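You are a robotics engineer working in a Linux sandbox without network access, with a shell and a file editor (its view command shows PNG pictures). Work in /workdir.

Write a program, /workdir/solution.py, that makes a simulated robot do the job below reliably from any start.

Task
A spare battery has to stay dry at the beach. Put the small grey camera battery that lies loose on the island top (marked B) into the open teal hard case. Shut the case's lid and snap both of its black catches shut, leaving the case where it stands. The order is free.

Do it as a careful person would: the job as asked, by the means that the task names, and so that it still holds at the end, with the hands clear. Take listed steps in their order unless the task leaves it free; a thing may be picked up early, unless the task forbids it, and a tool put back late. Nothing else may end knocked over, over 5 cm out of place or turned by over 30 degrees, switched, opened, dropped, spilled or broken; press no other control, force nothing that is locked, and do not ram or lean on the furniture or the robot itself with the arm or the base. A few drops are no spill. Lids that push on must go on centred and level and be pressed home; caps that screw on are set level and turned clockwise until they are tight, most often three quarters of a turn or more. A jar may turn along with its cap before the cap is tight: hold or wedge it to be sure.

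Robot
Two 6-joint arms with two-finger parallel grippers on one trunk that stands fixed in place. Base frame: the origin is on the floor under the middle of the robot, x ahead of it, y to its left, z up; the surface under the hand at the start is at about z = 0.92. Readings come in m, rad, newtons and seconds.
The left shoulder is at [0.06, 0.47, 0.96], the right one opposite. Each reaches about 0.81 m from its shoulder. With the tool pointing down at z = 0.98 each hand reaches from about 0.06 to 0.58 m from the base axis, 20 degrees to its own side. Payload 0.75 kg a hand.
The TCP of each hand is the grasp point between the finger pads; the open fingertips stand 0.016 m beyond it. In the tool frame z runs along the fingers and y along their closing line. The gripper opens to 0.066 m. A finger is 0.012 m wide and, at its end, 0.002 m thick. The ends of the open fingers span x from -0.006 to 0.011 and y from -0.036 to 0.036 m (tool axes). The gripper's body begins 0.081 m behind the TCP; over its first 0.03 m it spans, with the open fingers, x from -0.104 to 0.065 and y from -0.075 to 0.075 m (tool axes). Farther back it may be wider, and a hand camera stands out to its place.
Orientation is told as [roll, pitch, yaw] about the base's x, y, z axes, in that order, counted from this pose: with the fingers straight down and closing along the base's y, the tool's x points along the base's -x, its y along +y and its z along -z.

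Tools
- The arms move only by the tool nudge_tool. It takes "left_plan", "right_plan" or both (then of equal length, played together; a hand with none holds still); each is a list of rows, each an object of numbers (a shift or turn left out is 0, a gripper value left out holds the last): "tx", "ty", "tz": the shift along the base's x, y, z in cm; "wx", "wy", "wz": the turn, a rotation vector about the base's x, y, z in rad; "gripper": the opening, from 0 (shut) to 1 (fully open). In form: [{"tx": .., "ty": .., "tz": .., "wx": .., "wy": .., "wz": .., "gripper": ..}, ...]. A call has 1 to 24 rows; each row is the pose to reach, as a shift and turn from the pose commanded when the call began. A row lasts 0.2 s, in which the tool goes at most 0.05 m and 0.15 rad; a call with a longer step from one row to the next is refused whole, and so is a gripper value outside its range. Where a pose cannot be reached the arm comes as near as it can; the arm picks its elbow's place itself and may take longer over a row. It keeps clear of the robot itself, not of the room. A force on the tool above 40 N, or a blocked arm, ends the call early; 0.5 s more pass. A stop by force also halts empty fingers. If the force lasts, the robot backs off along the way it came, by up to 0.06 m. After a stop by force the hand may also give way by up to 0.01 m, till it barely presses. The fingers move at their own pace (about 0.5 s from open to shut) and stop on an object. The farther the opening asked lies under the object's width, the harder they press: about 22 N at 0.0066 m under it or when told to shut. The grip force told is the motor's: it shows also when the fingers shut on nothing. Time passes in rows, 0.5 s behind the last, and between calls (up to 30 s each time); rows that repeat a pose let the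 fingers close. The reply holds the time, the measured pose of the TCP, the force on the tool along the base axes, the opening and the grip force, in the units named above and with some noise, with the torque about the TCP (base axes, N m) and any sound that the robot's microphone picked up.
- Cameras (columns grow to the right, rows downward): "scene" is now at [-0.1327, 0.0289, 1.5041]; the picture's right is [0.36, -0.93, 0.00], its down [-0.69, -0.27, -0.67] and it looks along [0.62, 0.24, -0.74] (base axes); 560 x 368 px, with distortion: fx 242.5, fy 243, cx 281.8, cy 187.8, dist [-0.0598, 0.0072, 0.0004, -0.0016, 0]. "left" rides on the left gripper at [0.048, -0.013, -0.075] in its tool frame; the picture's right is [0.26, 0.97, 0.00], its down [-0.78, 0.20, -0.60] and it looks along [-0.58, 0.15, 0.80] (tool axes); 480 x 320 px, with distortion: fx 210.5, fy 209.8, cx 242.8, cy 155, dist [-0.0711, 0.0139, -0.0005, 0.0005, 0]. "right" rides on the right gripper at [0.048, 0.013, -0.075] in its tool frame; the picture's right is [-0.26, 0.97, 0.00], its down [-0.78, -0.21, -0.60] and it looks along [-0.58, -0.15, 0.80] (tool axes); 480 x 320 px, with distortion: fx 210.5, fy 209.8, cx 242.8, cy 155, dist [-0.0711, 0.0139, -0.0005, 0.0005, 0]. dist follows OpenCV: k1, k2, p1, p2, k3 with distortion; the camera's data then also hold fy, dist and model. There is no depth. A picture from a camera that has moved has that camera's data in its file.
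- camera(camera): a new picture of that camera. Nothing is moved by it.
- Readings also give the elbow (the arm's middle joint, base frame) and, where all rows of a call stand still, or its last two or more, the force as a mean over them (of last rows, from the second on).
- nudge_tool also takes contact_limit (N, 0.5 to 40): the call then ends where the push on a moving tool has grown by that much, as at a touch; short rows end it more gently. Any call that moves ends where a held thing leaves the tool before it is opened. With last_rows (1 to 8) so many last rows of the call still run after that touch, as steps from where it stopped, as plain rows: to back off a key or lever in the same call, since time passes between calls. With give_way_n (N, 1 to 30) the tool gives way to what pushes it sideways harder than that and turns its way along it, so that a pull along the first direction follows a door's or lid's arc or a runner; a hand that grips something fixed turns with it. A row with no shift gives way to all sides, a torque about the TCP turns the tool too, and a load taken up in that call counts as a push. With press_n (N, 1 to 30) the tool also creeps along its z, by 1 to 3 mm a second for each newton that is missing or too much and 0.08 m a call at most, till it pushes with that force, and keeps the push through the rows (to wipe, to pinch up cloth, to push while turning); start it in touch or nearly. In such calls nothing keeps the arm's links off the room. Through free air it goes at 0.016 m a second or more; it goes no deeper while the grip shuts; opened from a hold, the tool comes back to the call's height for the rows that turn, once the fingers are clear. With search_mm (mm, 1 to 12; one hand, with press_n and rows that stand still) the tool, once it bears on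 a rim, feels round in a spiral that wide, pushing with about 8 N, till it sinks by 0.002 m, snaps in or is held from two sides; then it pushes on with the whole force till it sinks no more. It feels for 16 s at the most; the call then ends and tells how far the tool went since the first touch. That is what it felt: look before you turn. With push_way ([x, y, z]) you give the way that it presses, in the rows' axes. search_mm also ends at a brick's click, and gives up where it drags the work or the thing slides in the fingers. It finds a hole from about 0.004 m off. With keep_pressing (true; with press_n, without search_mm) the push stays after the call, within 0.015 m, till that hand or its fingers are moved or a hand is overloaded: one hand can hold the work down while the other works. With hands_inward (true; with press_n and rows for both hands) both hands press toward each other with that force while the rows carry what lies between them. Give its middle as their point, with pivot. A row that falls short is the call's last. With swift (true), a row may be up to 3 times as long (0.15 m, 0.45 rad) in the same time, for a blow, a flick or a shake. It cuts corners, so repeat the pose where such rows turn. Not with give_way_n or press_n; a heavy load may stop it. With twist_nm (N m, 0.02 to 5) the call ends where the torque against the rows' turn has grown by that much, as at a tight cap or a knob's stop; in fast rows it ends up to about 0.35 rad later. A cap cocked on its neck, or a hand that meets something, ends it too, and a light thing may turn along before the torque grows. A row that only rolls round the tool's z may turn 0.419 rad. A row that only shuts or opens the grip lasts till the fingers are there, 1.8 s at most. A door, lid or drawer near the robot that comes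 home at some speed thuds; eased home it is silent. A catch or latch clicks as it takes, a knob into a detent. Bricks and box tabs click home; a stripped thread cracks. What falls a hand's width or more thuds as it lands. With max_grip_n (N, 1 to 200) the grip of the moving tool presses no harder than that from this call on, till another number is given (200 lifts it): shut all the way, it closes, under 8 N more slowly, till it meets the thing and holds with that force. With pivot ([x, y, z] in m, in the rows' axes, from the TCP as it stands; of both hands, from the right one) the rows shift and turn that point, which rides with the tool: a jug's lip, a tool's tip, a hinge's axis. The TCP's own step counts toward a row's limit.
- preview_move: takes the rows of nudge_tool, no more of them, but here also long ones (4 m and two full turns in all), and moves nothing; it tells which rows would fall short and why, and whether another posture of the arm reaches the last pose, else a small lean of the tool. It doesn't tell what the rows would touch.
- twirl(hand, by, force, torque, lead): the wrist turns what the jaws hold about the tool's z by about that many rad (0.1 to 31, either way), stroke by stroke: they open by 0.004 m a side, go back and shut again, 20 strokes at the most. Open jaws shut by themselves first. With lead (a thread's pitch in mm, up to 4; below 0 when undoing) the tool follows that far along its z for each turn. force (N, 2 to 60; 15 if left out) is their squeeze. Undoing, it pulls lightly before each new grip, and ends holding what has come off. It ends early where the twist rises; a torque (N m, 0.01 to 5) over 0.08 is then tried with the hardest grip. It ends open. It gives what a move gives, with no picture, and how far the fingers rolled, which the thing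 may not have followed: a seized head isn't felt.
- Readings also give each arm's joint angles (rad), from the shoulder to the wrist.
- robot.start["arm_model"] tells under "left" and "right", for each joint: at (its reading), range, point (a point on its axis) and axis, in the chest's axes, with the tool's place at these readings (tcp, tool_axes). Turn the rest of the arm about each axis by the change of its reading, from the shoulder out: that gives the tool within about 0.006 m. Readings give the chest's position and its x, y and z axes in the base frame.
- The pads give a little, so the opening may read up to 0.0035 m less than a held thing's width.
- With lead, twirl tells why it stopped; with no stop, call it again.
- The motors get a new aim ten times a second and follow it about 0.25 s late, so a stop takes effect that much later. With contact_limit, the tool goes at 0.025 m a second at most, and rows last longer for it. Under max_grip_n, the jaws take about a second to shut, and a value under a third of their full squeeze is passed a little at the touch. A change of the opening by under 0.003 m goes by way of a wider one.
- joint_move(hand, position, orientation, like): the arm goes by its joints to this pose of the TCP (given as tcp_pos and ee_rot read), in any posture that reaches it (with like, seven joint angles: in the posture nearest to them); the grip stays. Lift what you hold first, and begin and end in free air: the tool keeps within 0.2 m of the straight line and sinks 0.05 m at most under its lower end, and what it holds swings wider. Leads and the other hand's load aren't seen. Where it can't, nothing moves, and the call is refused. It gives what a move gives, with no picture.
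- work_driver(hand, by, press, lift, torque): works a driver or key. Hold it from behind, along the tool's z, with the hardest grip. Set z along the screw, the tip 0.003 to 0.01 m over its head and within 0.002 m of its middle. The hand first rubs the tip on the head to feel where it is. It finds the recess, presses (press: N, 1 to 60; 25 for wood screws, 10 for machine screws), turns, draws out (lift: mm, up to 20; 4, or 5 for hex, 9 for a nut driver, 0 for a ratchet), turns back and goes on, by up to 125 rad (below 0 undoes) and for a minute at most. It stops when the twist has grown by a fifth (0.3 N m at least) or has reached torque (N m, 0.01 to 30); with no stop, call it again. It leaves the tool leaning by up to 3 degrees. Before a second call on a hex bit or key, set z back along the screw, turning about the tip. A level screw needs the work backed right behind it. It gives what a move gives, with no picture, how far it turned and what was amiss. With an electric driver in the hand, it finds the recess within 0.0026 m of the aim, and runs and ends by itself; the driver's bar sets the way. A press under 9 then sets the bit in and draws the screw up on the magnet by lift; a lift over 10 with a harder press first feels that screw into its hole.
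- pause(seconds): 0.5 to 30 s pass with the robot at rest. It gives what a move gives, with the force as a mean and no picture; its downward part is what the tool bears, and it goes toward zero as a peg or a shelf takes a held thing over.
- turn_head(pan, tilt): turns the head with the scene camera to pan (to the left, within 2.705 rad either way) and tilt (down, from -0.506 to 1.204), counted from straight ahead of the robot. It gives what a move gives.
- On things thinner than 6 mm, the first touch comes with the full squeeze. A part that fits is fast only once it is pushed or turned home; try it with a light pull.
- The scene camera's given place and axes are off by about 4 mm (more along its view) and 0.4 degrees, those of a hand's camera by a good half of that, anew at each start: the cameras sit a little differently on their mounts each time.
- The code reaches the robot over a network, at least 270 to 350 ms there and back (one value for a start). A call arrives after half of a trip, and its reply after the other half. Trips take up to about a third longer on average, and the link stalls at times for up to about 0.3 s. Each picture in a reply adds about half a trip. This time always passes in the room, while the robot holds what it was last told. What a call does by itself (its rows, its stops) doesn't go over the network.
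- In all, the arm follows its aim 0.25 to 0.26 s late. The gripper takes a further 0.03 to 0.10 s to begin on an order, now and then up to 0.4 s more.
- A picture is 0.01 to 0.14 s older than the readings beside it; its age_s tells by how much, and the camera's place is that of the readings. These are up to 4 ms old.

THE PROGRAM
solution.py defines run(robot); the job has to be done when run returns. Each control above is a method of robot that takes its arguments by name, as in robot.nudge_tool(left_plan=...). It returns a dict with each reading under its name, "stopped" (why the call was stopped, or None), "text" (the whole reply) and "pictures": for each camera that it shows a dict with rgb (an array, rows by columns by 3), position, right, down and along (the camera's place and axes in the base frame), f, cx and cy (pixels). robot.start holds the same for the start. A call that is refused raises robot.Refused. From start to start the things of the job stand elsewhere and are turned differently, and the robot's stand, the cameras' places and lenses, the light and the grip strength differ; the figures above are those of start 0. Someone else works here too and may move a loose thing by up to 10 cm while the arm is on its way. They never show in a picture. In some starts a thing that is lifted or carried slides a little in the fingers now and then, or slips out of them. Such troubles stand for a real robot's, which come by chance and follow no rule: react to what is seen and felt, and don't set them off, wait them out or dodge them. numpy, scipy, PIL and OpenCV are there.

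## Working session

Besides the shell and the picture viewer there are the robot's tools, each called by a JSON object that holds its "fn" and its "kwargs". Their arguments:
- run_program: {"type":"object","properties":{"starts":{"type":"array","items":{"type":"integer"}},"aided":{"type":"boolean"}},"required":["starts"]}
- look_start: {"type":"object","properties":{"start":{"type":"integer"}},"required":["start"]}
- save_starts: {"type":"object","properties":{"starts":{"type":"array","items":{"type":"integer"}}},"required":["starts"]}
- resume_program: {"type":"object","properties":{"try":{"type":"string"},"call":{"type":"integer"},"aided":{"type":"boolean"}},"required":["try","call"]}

Start 0 reads:
time: 0.0
left_tcp_pos: [0.2689, 0.2303, 1.2183]
left_ee_rot: [0.005, 0.007, -0.002]
left_contact_force: [-0.9, 0.2, 0.9]
left_moment: [0.03, -0.01, -0.03]
left_grip_width: 0.0657
left_grip_force: 0.0
left_joint angles: [0.853, 0.019, 0.0, 0.991, 0.002, 2.14, 0.852]
left_elbow: [0.1057, 0.421, 1.2608]
right_tcp_pos: [0.3006, -0.4701, 1.1581]
right_ee_rot: [-0.002, 0.007, 0.0]
right_contact_force: [-0.2, -1.2, -0.4]
right_moment: [-0.01, 0.06, -0.03]
right_grip_width: 0.066
right_grip_force: 0.0
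right_joint angles: [0.0, -0.335, 0.0, 1.583, -0.002, 1.901, -0.002]
right_elbow: [0.0161, -0.4735, 1.2601]
chest position: [-0.0001, -0.0, 0.96]
chest axes: [[1.0, 0.0, 0.0], [0.0, 1.0, 0.0], [0.0, 0.0, 1.0]]
head pan, tilt: [0.372, 0.836]
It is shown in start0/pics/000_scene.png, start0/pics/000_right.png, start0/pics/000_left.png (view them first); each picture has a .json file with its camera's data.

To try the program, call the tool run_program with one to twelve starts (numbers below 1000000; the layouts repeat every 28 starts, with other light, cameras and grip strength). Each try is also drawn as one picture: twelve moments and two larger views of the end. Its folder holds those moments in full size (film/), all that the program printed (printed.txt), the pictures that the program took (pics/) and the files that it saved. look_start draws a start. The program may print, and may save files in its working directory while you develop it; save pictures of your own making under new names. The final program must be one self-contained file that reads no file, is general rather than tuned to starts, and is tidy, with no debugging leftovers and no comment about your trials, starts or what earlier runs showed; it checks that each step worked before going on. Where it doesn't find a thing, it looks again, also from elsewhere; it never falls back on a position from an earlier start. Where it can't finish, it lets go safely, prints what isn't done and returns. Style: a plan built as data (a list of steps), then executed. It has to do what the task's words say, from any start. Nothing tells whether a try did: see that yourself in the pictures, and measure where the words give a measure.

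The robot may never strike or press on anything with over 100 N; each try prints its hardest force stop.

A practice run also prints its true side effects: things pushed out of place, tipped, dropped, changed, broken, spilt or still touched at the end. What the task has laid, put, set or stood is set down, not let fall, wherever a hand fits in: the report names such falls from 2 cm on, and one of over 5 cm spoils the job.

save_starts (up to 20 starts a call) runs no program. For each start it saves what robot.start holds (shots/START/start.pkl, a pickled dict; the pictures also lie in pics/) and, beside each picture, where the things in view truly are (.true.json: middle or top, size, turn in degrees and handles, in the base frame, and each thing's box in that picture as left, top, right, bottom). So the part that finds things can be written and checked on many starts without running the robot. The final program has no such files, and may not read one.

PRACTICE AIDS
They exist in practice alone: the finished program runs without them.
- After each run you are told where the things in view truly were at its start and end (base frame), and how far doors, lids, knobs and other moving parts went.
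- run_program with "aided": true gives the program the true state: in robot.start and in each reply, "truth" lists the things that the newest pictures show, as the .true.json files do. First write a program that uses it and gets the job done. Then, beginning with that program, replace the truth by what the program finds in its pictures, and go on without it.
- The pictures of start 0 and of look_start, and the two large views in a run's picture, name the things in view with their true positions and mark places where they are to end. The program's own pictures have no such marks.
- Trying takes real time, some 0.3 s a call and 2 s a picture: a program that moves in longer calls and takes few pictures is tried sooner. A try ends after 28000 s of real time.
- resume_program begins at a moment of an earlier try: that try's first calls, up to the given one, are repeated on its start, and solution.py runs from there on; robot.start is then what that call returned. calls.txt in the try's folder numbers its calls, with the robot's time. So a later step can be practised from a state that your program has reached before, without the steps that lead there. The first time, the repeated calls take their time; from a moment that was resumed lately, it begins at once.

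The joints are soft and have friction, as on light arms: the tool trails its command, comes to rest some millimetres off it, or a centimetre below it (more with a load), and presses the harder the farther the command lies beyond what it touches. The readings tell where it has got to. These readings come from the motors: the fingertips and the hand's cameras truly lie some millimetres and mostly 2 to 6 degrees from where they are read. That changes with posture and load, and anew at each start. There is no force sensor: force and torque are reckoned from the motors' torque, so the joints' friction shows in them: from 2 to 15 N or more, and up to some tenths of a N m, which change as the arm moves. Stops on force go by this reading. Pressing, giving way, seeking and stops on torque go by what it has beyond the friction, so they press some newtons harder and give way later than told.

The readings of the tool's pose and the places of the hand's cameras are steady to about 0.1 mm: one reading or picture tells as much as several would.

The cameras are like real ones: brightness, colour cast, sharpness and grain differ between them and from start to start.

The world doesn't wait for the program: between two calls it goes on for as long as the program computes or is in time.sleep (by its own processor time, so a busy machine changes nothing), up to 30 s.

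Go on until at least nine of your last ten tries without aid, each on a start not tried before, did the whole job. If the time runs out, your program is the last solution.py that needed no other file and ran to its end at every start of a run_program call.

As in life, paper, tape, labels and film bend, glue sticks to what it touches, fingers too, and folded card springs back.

```bash
cd /workdir; ls -laR . | head -50; for f in start0/pics/*.json; do echo $f; cat $f; echo; done; nproc; free -g; python3 -c "import cv2, scipy, numpy; print(cv2.__version__, scipy.__version__, numpy.__version__)"; pip list 2>/dev/null
```

```text
.:
total 16
drwxr-xr-x  4 agent agent 4096 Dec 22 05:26 .
drwxr-xr-x 22 root  root  4096 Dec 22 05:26 ..
drwxr-xr-x  2 agent agent 4096 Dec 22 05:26 pics
drwxr-xr-x  3 agent agent 4096 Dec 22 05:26 start0

./pics:
total 8
drwxr-xr-x 2 agent agent 4096 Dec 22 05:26 .
drwxr-xr-x 4 agent agent 4096 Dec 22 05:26 ..

./start0:
total 12
drwxr-xr-x 3 agent agent 4096 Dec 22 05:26 .
drwxr-xr-x 4 agent agent 4096 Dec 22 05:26 ..
drwxr-xr-x 2 agent agent 4096 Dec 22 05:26 pics

./start0/pics:
total 704
drwxr-xr-x 2 agent agent   4096 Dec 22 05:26 .
drwxr-xr-x 3 agent agent   4096 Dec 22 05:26 ..
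-rw-r--r-- 1 agent agent    275 Jan  1  1970 000_left.json
-rw-r--r-- 1 agent agent 206832 Jan  1  1970 000_left.png
-rw-r--r-- 1 agent agent    279 Jan  1  1970 000_right.json
-rw-r--r-- 1 agent agent 185656 Jan  1  1970 000_right.png
-rw-r--r-- 1 agent agent    275 Jan  1  1970 000_scene.json
-rw-r--r-- 1 agent agent 302457 Jan  1  1970 000_scene.png
start0/pics/000_left.json
{"position": [0.2217, 0.2177, 1.2948], "right": [-0.2533, 0.9674, 0.0077], "down": [0.7786, 0.1991, 0.595], "along": [0.574, 0.1568, -0.8037], "f": 210.5, "cx": 242.8, "cy": 155.0, "fy": 209.8, "dist": [-0.0711, 0.0139, -0.0005, 0.0005, 0], "model": "radial", "age_s": 0.109}
start0/pics/000_right.json
{"position": [0.2535, -0.4581, 1.2339], "right": [0.2565, 0.9665, -0.001], "down": [0.7779, -0.2058, 0.5937], "along": [0.5736, -0.1531, -0.8047], "f": 210.5, "cx": 242.8, "cy": 155.0, "fy": 209.8, "dist": [-0.0711, 0.0139, -0.0005, 0.0005, 0], "model": "radial", "age_s": 0.106}
start0/pics/000_scene.json
{"position": [-0.1327, 0.0289, 1.5041], "right": [0.3627, -0.9319, 0.0], "down": [-0.6918, -0.2693, -0.67], "along": [0.6244, 0.243, -0.7424], "f": 242.5, "cx": 281.8, "cy": 187.8, "fy": 243.0, "dist": [-0.0598, 0.0072, 0.0004, -0.0016, 0], "model": "radial", "age_s": 0.111}
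2
               total        used        free      shared  buff/cache   available
Mem:               3           0           3           0           0           3
Swap:              0           0           0
4.12.0 1.16.1 2.3.5
```

View /workdir/start0/pics/000_scene.png

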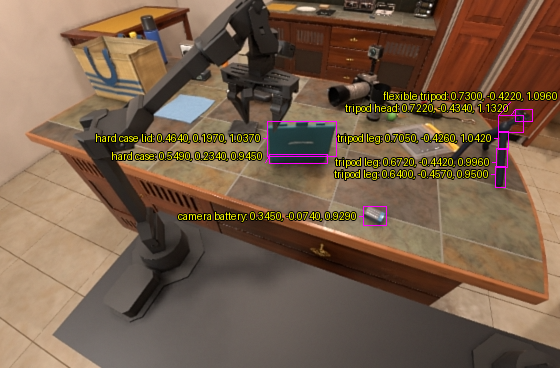

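View /workdir/start0/pics/000_left.png

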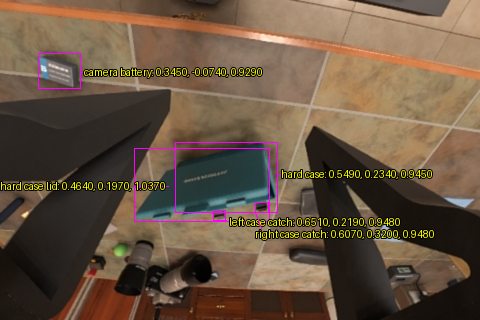

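View /workdir/start0/pics/000_right.png

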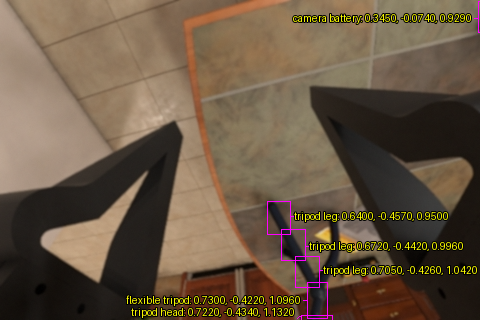

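{"fn": "save_starts", "kwargs": {"starts": [0,1,2,3,4,5,6,7,8,9,10,11,12,13]}}

```text
shots/0: start.pkl, pics/000_scene.true.json, pics/000_right.true.json, pics/000_left.true.json
shots/1: start.pkl, pics/000_scene.true.json, pics/000_right.true.json, pics/000_left.true.json
shots/2: start.pkl, pics/000_scene.true.json, pics/000_right.true.json, pics/000_left.true.json
shots/3: start.pkl, pics/000_scene.true.json, pics/000_right.true.json, pics/000_left.true.json
shots/4: start.pkl, pics/000_scene.true.json, pics/000_right.true.json, pics/000_left.true.json
shots/5: start.pkl, pics/000_scene.true.json, pics/000_right.true.json, pics/000_left.true.json
shots/6: start.pkl, pics/000_scene.true.json, pics/000_right.true.json, pics/000_left.true.json
shots/7: start.pkl, pics/000_scene.true.json, pics/000_right.true.json, pics/000_left.true.json
shots/8: start.pkl, pics/000_scene.true.json, pics/000_right.true.json, pics/000_left.true.json
shots/9: start.pkl, pics/000_scene.true.json, pics/000_right.true.json, pics/000_left.true.json
shots/10: start.pkl, pics/000_scene.true.json, pics/000_right.true.json, pics/000_left.true.json
shots/11: start.pkl, pics/000_scene.true.json, pics/000_right.true.json, pics/000_left.true.json
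shots/12: start.pkl, pics/000_scene.true.json, pics/000_right.true.json, pics/000_left.true.json
shots/13: start.pkl, pics/000_scene.true.json, pics/000_right.true.json, pics/000_left.true.json
```

{"fn": "look_start", "kwargs": {"start": 1}}

```text
time: 0.0
left_tcp_pos: [0.3002, 0.4698, 1.1581]
left_ee_rot: [0.002, 0.007, 0.002]
left_contact_force: [-0.1, -0.3, -0.4]
left_moment: [0.02, -0.05, -0.01]
left_grip_width: 0.0657
left_grip_force: 0.0
left_joint angles: [0.003, -0.337, 0.0, 1.585, -0.002, 1.901, 0.002]
left_elbow: [0.0158, 0.4677, 1.2613]
right_tcp_pos: [0.3002, -0.47, 1.1587]
right_ee_rot: [0.002, 0.005, -0.004]
right_contact_force: [0.7, -0.1, -0.6]
right_moment: [0.03, -0.03, 0.0]
right_grip_width: 0.0662
right_grip_force: 0.1
right_joint angles: [-0.002, -0.337, 0.0, 1.585, 0.002, 1.901, 0.002]
right_elbow: [0.0165, -0.4711, 1.2616]
chest position: [-0.0, 0.0001, 0.96]
chest axes: [[1.0, 0.0, 0.0], [0.0, 1.0, 0.0], [0.0, 0.0, 1.0]]
head pan, tilt: [-0.213, 0.749]
pictures: runs/002_start1/pics/000_scene.png, runs/002_start1/pics/000_right.png, runs/002_start1/pics/000_left.png
```

```bash
cd /workdir; cat shots/0/pics/000_scene.true.json; echo; cat shots/0/pics/000_left.true.json; echo; python3 -c "
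import pickle
d=pickle.load(open('shots/0/start.pkl','rb'))
for k,v in d.items():
    if k=='pictures':
        for c,p in v.items(): print(c,{a:(b.shape if a=='rgb' else b) for a,b in p.items()})
    else: print(k,repr(v))
"
```

```text
{"time_s": 0.0, "things": [{"name": "camera battery", "centre": [0.345, -0.074, 0.929], "size": [0.052, 0.036, 0.018], "yaw": 77.0, "tilt": 0, "foot_top_z": [0.92, 0.938], "box": [363, 206, 386, 225]}, {"name": "hard case", "centre": [0.549, 0.234, 0.945], "size": [0.2, 0.14, 0.05], "yaw": 114.0, "tilt": 0, "foot_top_z": [0.92, 0.97], "box": [269, 154, 327, 163]}, {"name": "hard case lid", "centre": [0.464, 0.197, 1.037], "handles": [[0.452, 0.192, 1.11]], "moves": "turns", "axis": [0.4, -0.92, 0.0], "pivot": [0.482, 0.205, 0.97], "now": 100.4, "shut_open": [0.0, 120.0], "box": [267, 121, 336, 156]}, {"name": "left case catch", "centre": [0.651, 0.219, 0.948], "handles": [[0.668, 0.226, 0.95]], "moves": "turns", "axis": [-0.4, 0.92, 0.0], "pivot": [0.631, 0.21, 0.948], "now": 80.0, "shut_open": [0.0, 80.0]}, {"name": "right case catch", "centre": [0.607, 0.32, 0.948], "handles": [[0.624, 0.327, 0.95]], "moves": "turns", "axis": [-0.4, 0.92, 0.0], "pivot": [0.587, 0.311, 0.948], "now": 80.0, "shut_open": [0.0, 80.0]}, {"name": "tripod leg", "centre": [0.64, -0.457, 0.95], "moves": "turns", "axis": [0.42, -0.91, 0.0], "pivot": [0.659, -0.448, 0.978], "now": -0.0, "shut_open": [-60.0, 60.0], "box": [495, 166, 505, 187]}, {"name": "tripod leg", "centre": [0.672, -0.442, 0.996], "moves": "turns", "axis": [0.71, 0.33, -0.62], "pivot": [0.692, -0.432, 1.024], "now": -0.0, "shut_open": [-60.0, 60.0], "box": [496, 148, 507, 167]}, {"name": "tripod leg", "centre": [0.705, -0.426, 1.042], "moves": "turns", "axis": [0.42, -0.91, 0.0], "pivot": [0.725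, -0.418, 1.07], "now": -0.0, "shut_open": [-60.0, 60.0], "box": [498, 131, 508, 149]}, {"name": "tripod head", "centre": [0.722, -0.434, 1.132], "handles": [[0.709, -0.424, 1.134]], "moves": "turns", "axis": [0.77, -0.64, 0.0], "pivot": [0.724, -0.432, 1.116], "now": 12.0, "shut_open": [-45.0, 45.0], "box": [515, 109, 532, 121]}, {"name": "flexible tripod", "centre": [0.73, -0.422, 1.096], "size": [0.048, 0.037, 0.071], "yaw": -90.0, "tilt": 0, "foot_top_z": [1.061, 1.132], "box": [498, 115, 523, 132]}]}
{"time_s": 0.0, "things": [{"name": "camera battery", "centre": [0.345, -0.074, 0.929], "size": [0.052, 0.036, 0.018], "yaw": 77.0, "tilt": 0, "foot_top_z": [0.92, 0.938], "box": [38, 53, 80, 88]}, {"name": "hard case", "centre": [0.549, 0.234, 0.945], "size": [0.2, 0.14, 0.05], "yaw": 114.0, "tilt": 0, "foot_top_z": [0.92, 0.97], "box": [175, 142, 277, 212]}, {"name": "hard case lid", "centre": [0.464, 0.197, 1.037], "handles": [[0.452, 0.192, 1.11]], "moves": "turns", "axis": [0.4, -0.92, 0.0], "pivot": [0.482, 0.205, 0.97], "now": 100.4, "shut_open": [0.0, 120.0], "box": [134, 148, 269, 221]}, {"name": "left case catch", "centre": [0.651, 0.219, 0.948], "handles": [[0.668, 0.226, 0.95]], "moves": "turns", "axis": [-0.4, 0.92, 0.0], "pivot": [0.631, 0.21, 0.948], "now": 80.0, "shut_open": [0.0, 80.0], "box": [213, 210, 225, 220]}, {"name": "right case catch", "centre": [0.607, 0.32, 0.948], "handles": [[0.624, 0.327, 0.95]], "moves": "turns", "axis": [-0.4, 0.92, 0.0], "pivot": [0.587, 0.311, 0.948], "now": 80.0, "shut_open": [0.0, 80.0], "box": [255, 202, 268, 212]}, {"name": "tripod leg", "centre": [0.64, -0.457, 0.95], "moves": "turns", "axis": [0.42, -0.91, 0.0], "pivot": [0.659, -0.448, 0.978], "now": -0.0, "shut_open": [-60.0, 60.0]}, {"name": "tripod leg", "centre":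 [0.672, -0.442, 0.996], "moves": "turns", "axis": [0.71, 0.33, -0.62], "pivot": [0.692, -0.432, 1.024], "now": -0.0, "shut_open": [-60.0, 60.0]}, {"name": "tripod leg", "centre": [0.705, -0.426, 1.042], "moves": "turns", "axis": [0.42, -0.91, 0.0], "pivot": [0.725, -0.418, 1.07], "now": -0.0, "shut_open": [-60.0, 60.0]}, {"name": "tripod head", "centre": [0.722, -0.434, 1.132], "handles": [[0.709, -0.424, 1.134]], "moves": "turns", "axis": [0.77, -0.64, 0.0], "pivot": [0.724, -0.432, 1.116], "now": 12.0, "shut_open": [-45.0, 45.0]}, {"name": "flexible tripod", "centre": [0.73, -0.422, 1.096], "size": [0.048, 0.037, 0.071], "yaw": -90.0, "tilt": 0, "foot_top_z": [1.061, 1.132]}]}
stopped None
text 'time: 0.0\nleft_tcp_pos: [0.2689, 0.2303, 1.2183]\nleft_ee_rot: [0.005, 0.007, -0.002]\nleft_contact_force: [-0.9, 0.2, 0.9]\nleft_moment: [0.03, -0.01, -0.03]\nleft_grip_width: 0.0657\nleft_grip_force: 0.0\nleft_joint angles: [0.853, 0.019, 0.0, 0.991, 0.002, 2.14, 0.852]\nleft_elbow: [0.1057, 0.421, 1.2608]\nright_tcp_pos: [0.3006, -0.4701, 1.1581]\nright_ee_rot: [-0.002, 0.007, 0.0]\nright_contact_force: [-0.2, -1.2, -0.4]\nright_moment: [-0.01, 0.06, -0.03]\nright_grip_width: 0.066\nright_grip_force: 0.0\nright_joint angles: [0.0, -0.335, 0.0, 1.583, -0.002, 1.901, -0.002]\nright_elbow: [0.0161, -0.4735, 1.2601]\nchest position: [-0.0001, -0.0, 0.96]\nchest axes: [[1.0, 0.0, 0.0], [0.0, 1.0, 0.0], [0.0, 0.0, 1.0]]\nhead pan, tilt: [0.372, 0.836]'
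time 0.0
left_tcp_pos [0.2689, 0.2303, 1.2183]
left_ee_rot [0.005, 0.007, -0.002]
left_contact_force [-0.9, 0.2, 0.9]
left_moment [0.03, -0.01, -0.03]
left_grip_width 0.0657
left_grip_force 0.0
left_joint angles [0.853, 0.019, 0.0, 0.991, 0.002, 2.14, 0.852]
left_elbow [0.1057, 0.421, 1.2608]
right_tcp_pos [0.3006, -0.4701, 1.1581]
right_ee_rot [-0.002, 0.007, 0.0]
right_contact_force [-0.2, -1.2, -0.4]
right_moment [-0.01, 0.06, -0.03]
right_grip_width 0.066
right_grip_force 0.0
right_joint angles [0.0, -0.335, 0.0, 1.583, -0.002, 1.901, -0.002]
right_elbow [0.0161, -0.4735, 1.2601]
chest position [-0.0001, -0.0, 0.96]
chest axes [[1.0, 0.0, 0.0], [0.0, 1.0, 0.0], [0.0, 0.0, 1.0]]
head pan, tilt [0.372, 0.836]
scene {'position': array([-0.1327,  0.0289,  1.5041]), 'right': array([ 0.3627, -0.9319,  0.    ]), 'down': array([-0.6918, -0.2693, -0.67  ]), 'along': array([ 0.6244,  0.243 , -0.7424]), 'f': 242.5, 'cx': 281.8, 'cy': 187.8, 'fy': 243.0, 'dist': array([-0.0598,  0.0072,  0.0004, -0.0016,  0.    ]), 'model': 'radial', 'age_s': 0.111, 'rgb': (368, 560, 3)}
right {'position': array([ 0.2535, -0.4581,  1.2339]), 'right': array([ 0.2565,  0.9665, -0.001 ]), 'down': array([ 0.7779, -0.2058,  0.5937]), 'along': array([ 0.5736, -0.1531, -0.8047]), 'f': 210.5, 'cx': 242.8, 'cy': 155.0, 'fy': 209.8, 'dist': array([-0.0711,  0.0139, -0.0005,  0.0005,  0.    ]), 'model': 'radial', 'age_s': 0.106, 'rgb': (320, 480, 3)}
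left {'position': array([0.2217, 0.2177, 1.2948]), 'right': array([-0.2533,  0.9674,  0.0077]), 'down': array([0.7786, 0.1991, 0.595 ]), 'along': array([ 0.574 ,  0.1568, -0.8037]), 'f': 210.5, 'cx': 242.8, 'cy': 155.0, 'fy': 209.8, 'dist': array([-0.0711,  0.0139, -0.0005,  0.0005,  0.    ]), 'model': 'radial', 'age_s': 0.109, 'rgb': (320, 480, 3)}
arm_model {'left': {'at': [0.85312, 0.01972, 0.0, 0.99135, 0.00209, 2.13942, 0.85137], 'range': [[-3.05433, 3.05433], [-1.81514, 1.22173], [0.0, 0.0], [0.03491, 3.10669], [-3.05433, 3.05433], [-1.8326, 2.19911], [-3.05433, 3.05433]], 'point': [[0.06, 0.47, -0.048], [0.06, 0.47, 0.0], [0.06, 0.47, 0.0], [0.1031, 0.4207, 0.2988], [0.2145, 0.293, 0.4049], [0.2703, 0.2292, 0.458], [0.2695, 0.2298, 0.3533]], 'axis': [[0.0, 0.0, -1.0], [0.7533, 0.6577, 0.0], [0.0, 0.0, 0.0], [0.7533, 0.6577, 0.0], [-0.5573, 0.6384, -0.5309], [0.754, 0.6568, -0.0017], [0.0072, -0.0056, 1.0]], 'slides': [False, False, False, False, False, False, False], 'tcp': [0.2689, 0.2303, 0.2583], 'tool_axes': [[-1.0, 0.002, 0.0064], [0.002, 1.0, 0.0056], [-0.0064, 0.0056, -1.0]]}, 'right': {'at': [0.00017, -0.33545, 0.0, 1.58354, -0.0014, 1.90049, -0.00105], 'range': [[-3.05433, 3.05433], [-1.81514, 1.22173], [0.0, 0.0], [0.03491, 3.10669], [-3.05433, 3.05433], [-1.8326, 2.19911], [-3.05433, 3.05433]], 'point': [[0.06, -0.47, -0.0481], [0.06, -0.47, 0.0], [0.06, -0.47, 0.0], [0.0175, -0.47, 0.3029], [0.2072, -0.47, 0.3663], [0.302, -0.47, 0.398], [0.3013, -0.4701, 0.2933]], 'axis': [[0.0, 0.0, 1.0], [-0.0001, 1.0, 0.0], [0.0, 0.0, 0.0], [-0.0001, 1.0, 0.0], [0.9484, 0.0001, 0.3171], [0.0003, 1.0, -0.0013], [-0.0069, -0.0013, -1.0]], 'slides': [False, False, False, False, False, False, False], 'tcp': [0.3007, -0.4702, 0.1983], 'tool_axes': [[-1.0, 0.0002, 0.0061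], [0.0002, 1.0, -0.0013], [-0.0061, -0.0013, -1.0]]}}
```

View /workdir/runs/002_start1/pics/000_scene.png

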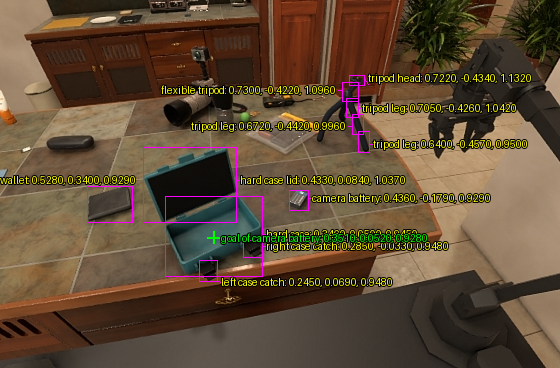

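{"fn": "save_starts", "kwargs": {"starts": [14,15,16,17,18,19,20,21,22,23,24,25,26,27]}}

```text
start 14: the simulator could not run this start; take another
shots/15: start.pkl, pics/000_scene.true.json, pics/000_right.true.json, pics/000_left.true.json
shots/16: start.pkl, pics/000_scene.true.json, pics/000_right.true.json, pics/000_left.true.json
shots/17: start.pkl, pics/000_scene.true.json, pics/000_right.true.json, pics/000_left.true.json
shots/18: start.pkl, pics/000_scene.true.json, pics/000_right.true.json, pics/000_left.true.json
shots/19: start.pkl, pics/000_scene.true.json, pics/000_right.true.json, pics/000_left.true.json
shots/20: start.pkl, pics/000_scene.true.json, pics/000_right.true.json, pics/000_left.true.json
shots/21: start.pkl, pics/000_scene.true.json, pics/000_right.true.json, pics/000_left.true.json
shots/22: start.pkl, pics/000_scene.true.json, pics/000_right.true.json, pics/000_left.true.json
shots/23: start.pkl, pics/000_scene.true.json, pics/000_right.true.json, pics/000_left.true.json
shots/24: start.pkl, pics/000_scene.true.json, pics/000_right.true.json, pics/000_left.true.json
shots/25: start.pkl, pics/000_scene.true.json, pics/000_right.true.json, pics/000_left.true.json
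shots/26: start.pkl, pics/000_scene.true.json, pics/000_right.true.json, pics/000_left.true.json
shots/27: start.pkl, pics/000_scene.true.json, pics/000_right.true.json, pics/000_left.true.json
```

```bash
cd /workdir; mkdir -p dev; cat > dev/tab.py <<'E'
import json,glob,pickle,os,numpy as np,cv2
ims=[]
for s in range(28):
    if not os.path.exists(f'shots/{s}/start.pkl'): continue
    T={}
    for c in ['scene','left','right']:
        for t in json.load(open(f'shots/{s}/pics/000_{c}.true.json'))['things']:
            T.setdefault(t['name'],t)
    d=pickle.load(open(f'shots/{s}/start.pkl','rb'))
    b=T.get('camera battery');c=T['hard case'];l=T['hard case lid']
    ax=np.array(l['axis']); fr=np.array(c['centre'])[:2]-np.array(l['pivot'])[:2]
    print(s,'bat',b and (b['centre'],b['yaw'],b['size']),'case',c['centre'],c['size'],c['yaw'],'front',round(np.degrees(np.arctan2(fr[1],fr[0]))),'lid',l['now'],[T[k]['now'] for k in T if 'catch' in k],'L',d['left_tcp_pos'],'R',d['right_tcp_pos'],d['head pan, tilt'],np.round(d['pictures']['scene']['position'],2))
    print('      ',[ (k,v['centre']) for k,v in T.items() if 'case' not in k and 'tripod ' not in k and k!='camera battery'])
    im=d['pictures']['scene']['rgb'][:,:,::-1].copy()
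    cv2.putText(im,str(s),(5,25),0,0.9,(0,255,255),2)
    ims.append(im)
ims.append(ims[0]*0)
for k in range(3):
    g=ims[k*9:k*9+9]
    cv2.imwrite(f'dev/sheet{k}.png',np.vstack([np.hstack(g[i*3:i*3+3]) for i in range(3)]))
E
python3 dev/tab.py
```

```text
0 bat ([0.345, -0.074, 0.929], 77.0, [0.052, 0.036, 0.018]) case [0.549, 0.234, 0.945] [0.2, 0.14, 0.05] 114.0 front 23 lid 100.4 [80.0, 80.0] L [0.2689, 0.2303, 1.2183] R [0.3006, -0.4701, 1.1581] [0.372, 0.836] [-0.13  0.03  1.5 ]
       [('flexible tripod', [0.73, -0.422, 1.096])]
1 bat ([0.436, -0.179, 0.929], 140.0, [0.052, 0.036, 0.018]) case [0.346, 0.05, 0.945] [0.2, 0.14, 0.05] -69.0 front -158 lid 100.4 [80.0, 80.0] L [0.3002, 0.4698, 1.1581] R [0.3002, -0.47, 1.1587] [-0.213, 0.749] [-0.12 -0.02  1.51]
       [('wallet', [0.528, 0.34, 0.929]), ('flexible tripod', [0.73, -0.422, 1.096])]
2 bat ([0.496, -0.09, 0.929], -138.0, [0.052, 0.036, 0.018]) case [0.433, 0.17, 0.945] [0.2, 0.14, 0.05] -79.0 front -169 lid 100.4 [80.0, 80.0] L [0.2616, 0.2391, 1.218] R [0.3004, -0.4699, 1.158] [0.236, 0.745] [-0.13  0.02  1.51]
       [('flexible tripod', [0.73, -0.422, 1.096])]
3 bat ([0.433, -0.231, 0.929], -12.0, [0.052, 0.036, 0.018]) case [0.398, -0.041, 0.945] [0.2, 0.14, 0.05] 106.0 front 16 lid 100.4 [80.0, 80.0] L [0.3, 0.4703, 1.1578] R [0.3007, -0.4697, 1.1582] [0.077, 0.934] [-0.13  0.01  1.5 ]
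       [('wallet', [0.554, 0.19, 0.929])]
4 bat ([0.467, -0.003, 0.929], 52.0, [0.052, 0.036, 0.018]) case [0.519, 0.248, 0.945] [0.2, 0.14, 0.05] -51.0 front -142 lid 100.4 [80.0, 80.0] L [0.2968, 0.336, 1.2184] R [0.3006, -0.4701, 1.1584] [0.251, 0.684] [-0.12  0.02  1.51]
       []
5 bat ([0.603, -0.029, 0.929], 82.0, [0.052, 0.036, 0.018]) case [0.383, 0.118, 0.945] [0.2, 0.14, 0.05] -125.0 front 145 lid 100.4 [80.0, 80.0] L [0.2851, 0.306, 1.2184] R [0.3008, -0.4702, 1.1583] [0.077, 0.888] [-0.13  0.01  1.5 ]
       [('flexible tripod', [0.73, -0.422, 1.096])]
6 bat ([0.541, -0.222, 0.929], -59.0, [0.052, 0.036, 0.018]) case [0.457, 0.015, 0.945] [0.2, 0.14, 0.05] -145.0 front 125 lid 100.4 [80.0, 80.0] L [0.3002, 0.4694, 1.1584] R [0.3006, -0.4698, 1.1581] [-0.021, 0.689] [-0.12 -0.    1.52]
       [('wallet', [0.6, 0.27, 0.929])]
7 bat ([0.57, 0.033, 0.929], -34.0, [0.052, 0.036, 0.018]) case [0.502, 0.197, 0.945] [0.2, 0.14, 0.05] -155.0 front 115 lid 100.4 [80.0, 80.0] L [0.2579, 0.3299, 1.219] R [0.3008, -0.4701, 1.1585] [0.426, 0.871] [-0.14  0.03  1.5 ]
       []
8 bat ([0.43, -0.166, 0.929], 157.0, [0.052, 0.036, 0.018]) case [0.429, 0.059, 0.945] [0.2, 0.14, 0.05] 168.0 front 78 lid 100.4 [80.0, 80.0] L [0.2748, 0.2234, 1.2179] R [0.3006, -0.4701, 1.1587] [-0.005, 0.621] [-0.12 -0.    1.52]
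       [('wallet', [0.6, 0.279, 0.929]), ('flexible tripod', [0.73, -0.522, 1.096])]
9 bat ([0.621, -0.312, 0.929], 14.0, [0.052, 0.036, 0.018]) case [0.457, 0.016, 0.945] [0.2, 0.14, 0.05] 4.0 front -86 lid 100.4 [80.0, 80.0] L [0.3007, 0.4701, 1.1584] R [0.236, -0.6755, 1.2106] [-0.295, 0.679] [-0.12 -0.03  1.52]
       []
10 bat ([0.518, -0.318, 0.929], 66.0, [0.052, 0.036, 0.018]) case [0.504, -0.08, 0.945] [0.2, 0.14, 0.05] -63.0 front -153 lid 100.4 [80.0, 80.0] L [0.3, 0.4701, 1.158] R [0.2753, -0.2227, 1.2183] [-0.264, 0.67] [-0.12 -0.02  1.52]
       [('wallet', [0.53, 0.19, 0.929])]
11 bat ([0.525, -0.139, 0.929], 144.0, [0.052, 0.036, 0.018]) case [0.422, 0.129, 0.945] [0.2, 0.14, 0.05] 151.0 front 61 lid 100.4 [80.0, 80.0] L [0.262, 0.2384, 1.2184] R [0.3011, -0.4698, 1.1582] [0.073, 0.75] [-0.12  0.01  1.51]
       []
12 bat ([0.565, -0.343, 0.929], 72.0, [0.052, 0.036, 0.018]) case [0.42, -0.053, 0.945] [0.2, 0.14, 0.05] 114.0 front 23 lid 100.4 [80.0, 80.0] L [0.3005, 0.4695, 1.1582] R [0.3005, -0.4702, 1.1587] [-0.271, 0.897] [-0.13 -0.02  1.5 ]
       []
13 bat ([0.555, -0.078, 0.929], -115.0, [0.052, 0.036, 0.018]) case [0.502, 0.122, 0.945] [0.2, 0.14, 0.05] -74.0 front -164 lid 100.4 [80.0, 80.0] L [0.2826, 0.2138, 1.2183] R [0.3004, -0.4701, 1.1579] [0.405, 0.635] [-0.13  0.03  1.52]
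       []
15 bat ([0.52, -0.23, 0.929], 145.0, [0.052, 0.036, 0.018]) case [0.587, 0.166, 0.945] [0.2, 0.14, 0.05] -140.0 front 130 lid 100.4 [80.0, 80.0] L [0.277, 0.2213, 1.2187] R [0.3001, -0.4704, 1.1588] [-0.175, 0.586] [-0.12 -0.02  1.53]
       []
16 bat ([0.504, -0.106, 0.929], 108.0, [0.052, 0.036, 0.018]) case [0.511, 0.274, 0.945] [0.2, 0.14, 0.05] -33.0 front -123 lid 100.4 [80.0, 80.0] L [0.2788, 0.313, 1.2188] R [0.3003, -0.4703, 1.1583] [0.414, 0.494] [-0.12  0.04  1.53]
       []
17 bat ([0.495, -0.086, 0.929], -44.0, [0.052, 0.036, 0.018]) case [0.533, 0.221, 0.945] [0.2, 0.14, 0.05] -1.0 front -91 lid 100.4 [80.0, 80.0] L [0.2699, 0.23, 1.2185] R [0.3007, -0.4703, 1.1585] [0.049, 0.562] [-0.12  0.    1.53]
       []
18 bat ([0.483, -0.208, 0.929], -140.0, [0.052, 0.036, 0.018]) case [0.413, 0.065, 0.945] [0.2, 0.14, 0.05] -69.0 front -158 lid 100.4 [80.0, 80.0] L [0.3004, 0.4704, 1.1577] R [0.3005, -0.4699, 1.1584] [-0.009, 0.892] [-0.13 -0.    1.5 ]
       [('wallet', [0.6, 0.4, 0.929])]
19 bat ([0.675, -0.279, 0.929], 41.0, [0.052, 0.036, 0.018]) case [0.47, 0.061, 0.945] [0.2, 0.14, 0.05] -66.0 front -157 lid 100.4 [80.0, 80.0] L [0.3, 0.4705, 1.158] R [0.3006, -0.4698, 1.1583] [-0.188, 0.62] [-0.12 -0.02  1.52]
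       []
20 bat ([0.49, -0.143, 0.929], -149.0, [0.052, 0.036, 0.018]) case [0.525, 0.198, 0.945] [0.2, 0.14, 0.05] 145.0 front 55 lid 100.4 [80.0, 80.0] L [0.3007, 0.2911, 1.2188] R [0.3007, -0.4705, 1.1584] [0.077, 0.857] [-0.13  0.01  1.5 ]
       []
21 bat ([0.574, -0.025, 0.929], -160.0, [0.052, 0.036, 0.018]) case [0.404, 0.147, 0.945] [0.2, 0.14, 0.05] -109.0 front 161 lid 100.4 [80.0, 80.0] L [0.2877, 0.3043, 1.219] R [0.3006, -0.4702, 1.1581] [0.347, 0.618] [-0.12  0.03  1.52]
       []
22 bat ([0.448, -0.04, 0.929], -120.0, [0.052, 0.036, 0.018]) case [0.457, 0.146, 0.945] [0.2, 0.14, 0.05] -144.0 front 126 lid 100.4 [80.0, 80.0] L [0.3033, 0.2894, 1.2187] R [0.3001, -0.4701, 1.1581] [0.145, 0.702] [-0.12  0.01  1.52]
       []
23 bat ([0.432, -0.141, 0.929], 28.0, [0.052, 0.036, 0.018]) case [0.446, 0.055, 0.945] [0.2, 0.14, 0.05] -118.0 front 153 lid 100.4 [80.0, 80.0] L [0.3003, 0.4697, 1.1574] R [0.3007, -0.4698, 1.1584] [0.262, 0.763] [-0.13  0.02  1.51]
       [('wallet', [0.639, 0.34, 0.929]), ('flexible tripod', [0.73, -0.422, 1.096])]
24 bat ([0.473, -0.216, 0.929], 114.0, [0.052, 0.036, 0.018]) case [0.417, 0.108, 0.945] [0.2, 0.14, 0.05] 17.0 front -73 lid 100.4 [80.0, 80.0] L [0.3002, 0.4697, 1.1587] R [0.3009, -0.4699, 1.158] [0.185, 0.668] [-0.12  0.02  1.52]
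       [('wallet', [0.608, 0.29, 0.929])]
25 bat ([0.449, -0.08, 0.929], -136.0, [0.052, 0.036, 0.018]) case [0.573, 0.157, 0.945] [0.2, 0.14, 0.05] -108.0 front 162 lid 100.4 [80.0, 80.0] L [0.2871, 0.2078, 1.2187] R [0.3006, -0.4698, 1.1583] [0.023, 0.487] [-0.11  0.    1.53]
       []
26 bat ([0.504, -0.092, 0.929], -77.0, [0.052, 0.036, 0.018]) case [0.406, 0.101, 0.945] [0.2, 0.14, 0.05] 101.0 front 11 lid 100.4 [80.0, 80.0] L [0.2882, 0.206, 1.2184] R [0.3005, -0.4705, 1.1581] [0.22, 0.691] [-0.12  0.02  1.52]
       [('wallet', [0.6, 0.269, 0.929]), ('flexible tripod', [0.73, -0.422, 1.096])]
27 bat ([0.53, -0.23, 0.929], 125.0, [0.052, 0.036, 0.018]) case [0.476, -0.036, 0.945] [0.2, 0.14, 0.05] -14.0 front -103 lid 100.4 [80.0, 80.0] L [0.3003, 0.4697, 1.1584] R [0.2853, -0.2104, 1.218] [0.051, 0.686] [-0.12  0.    1.52]
       [('wallet', [0.6, 0.368, 0.929])]
```

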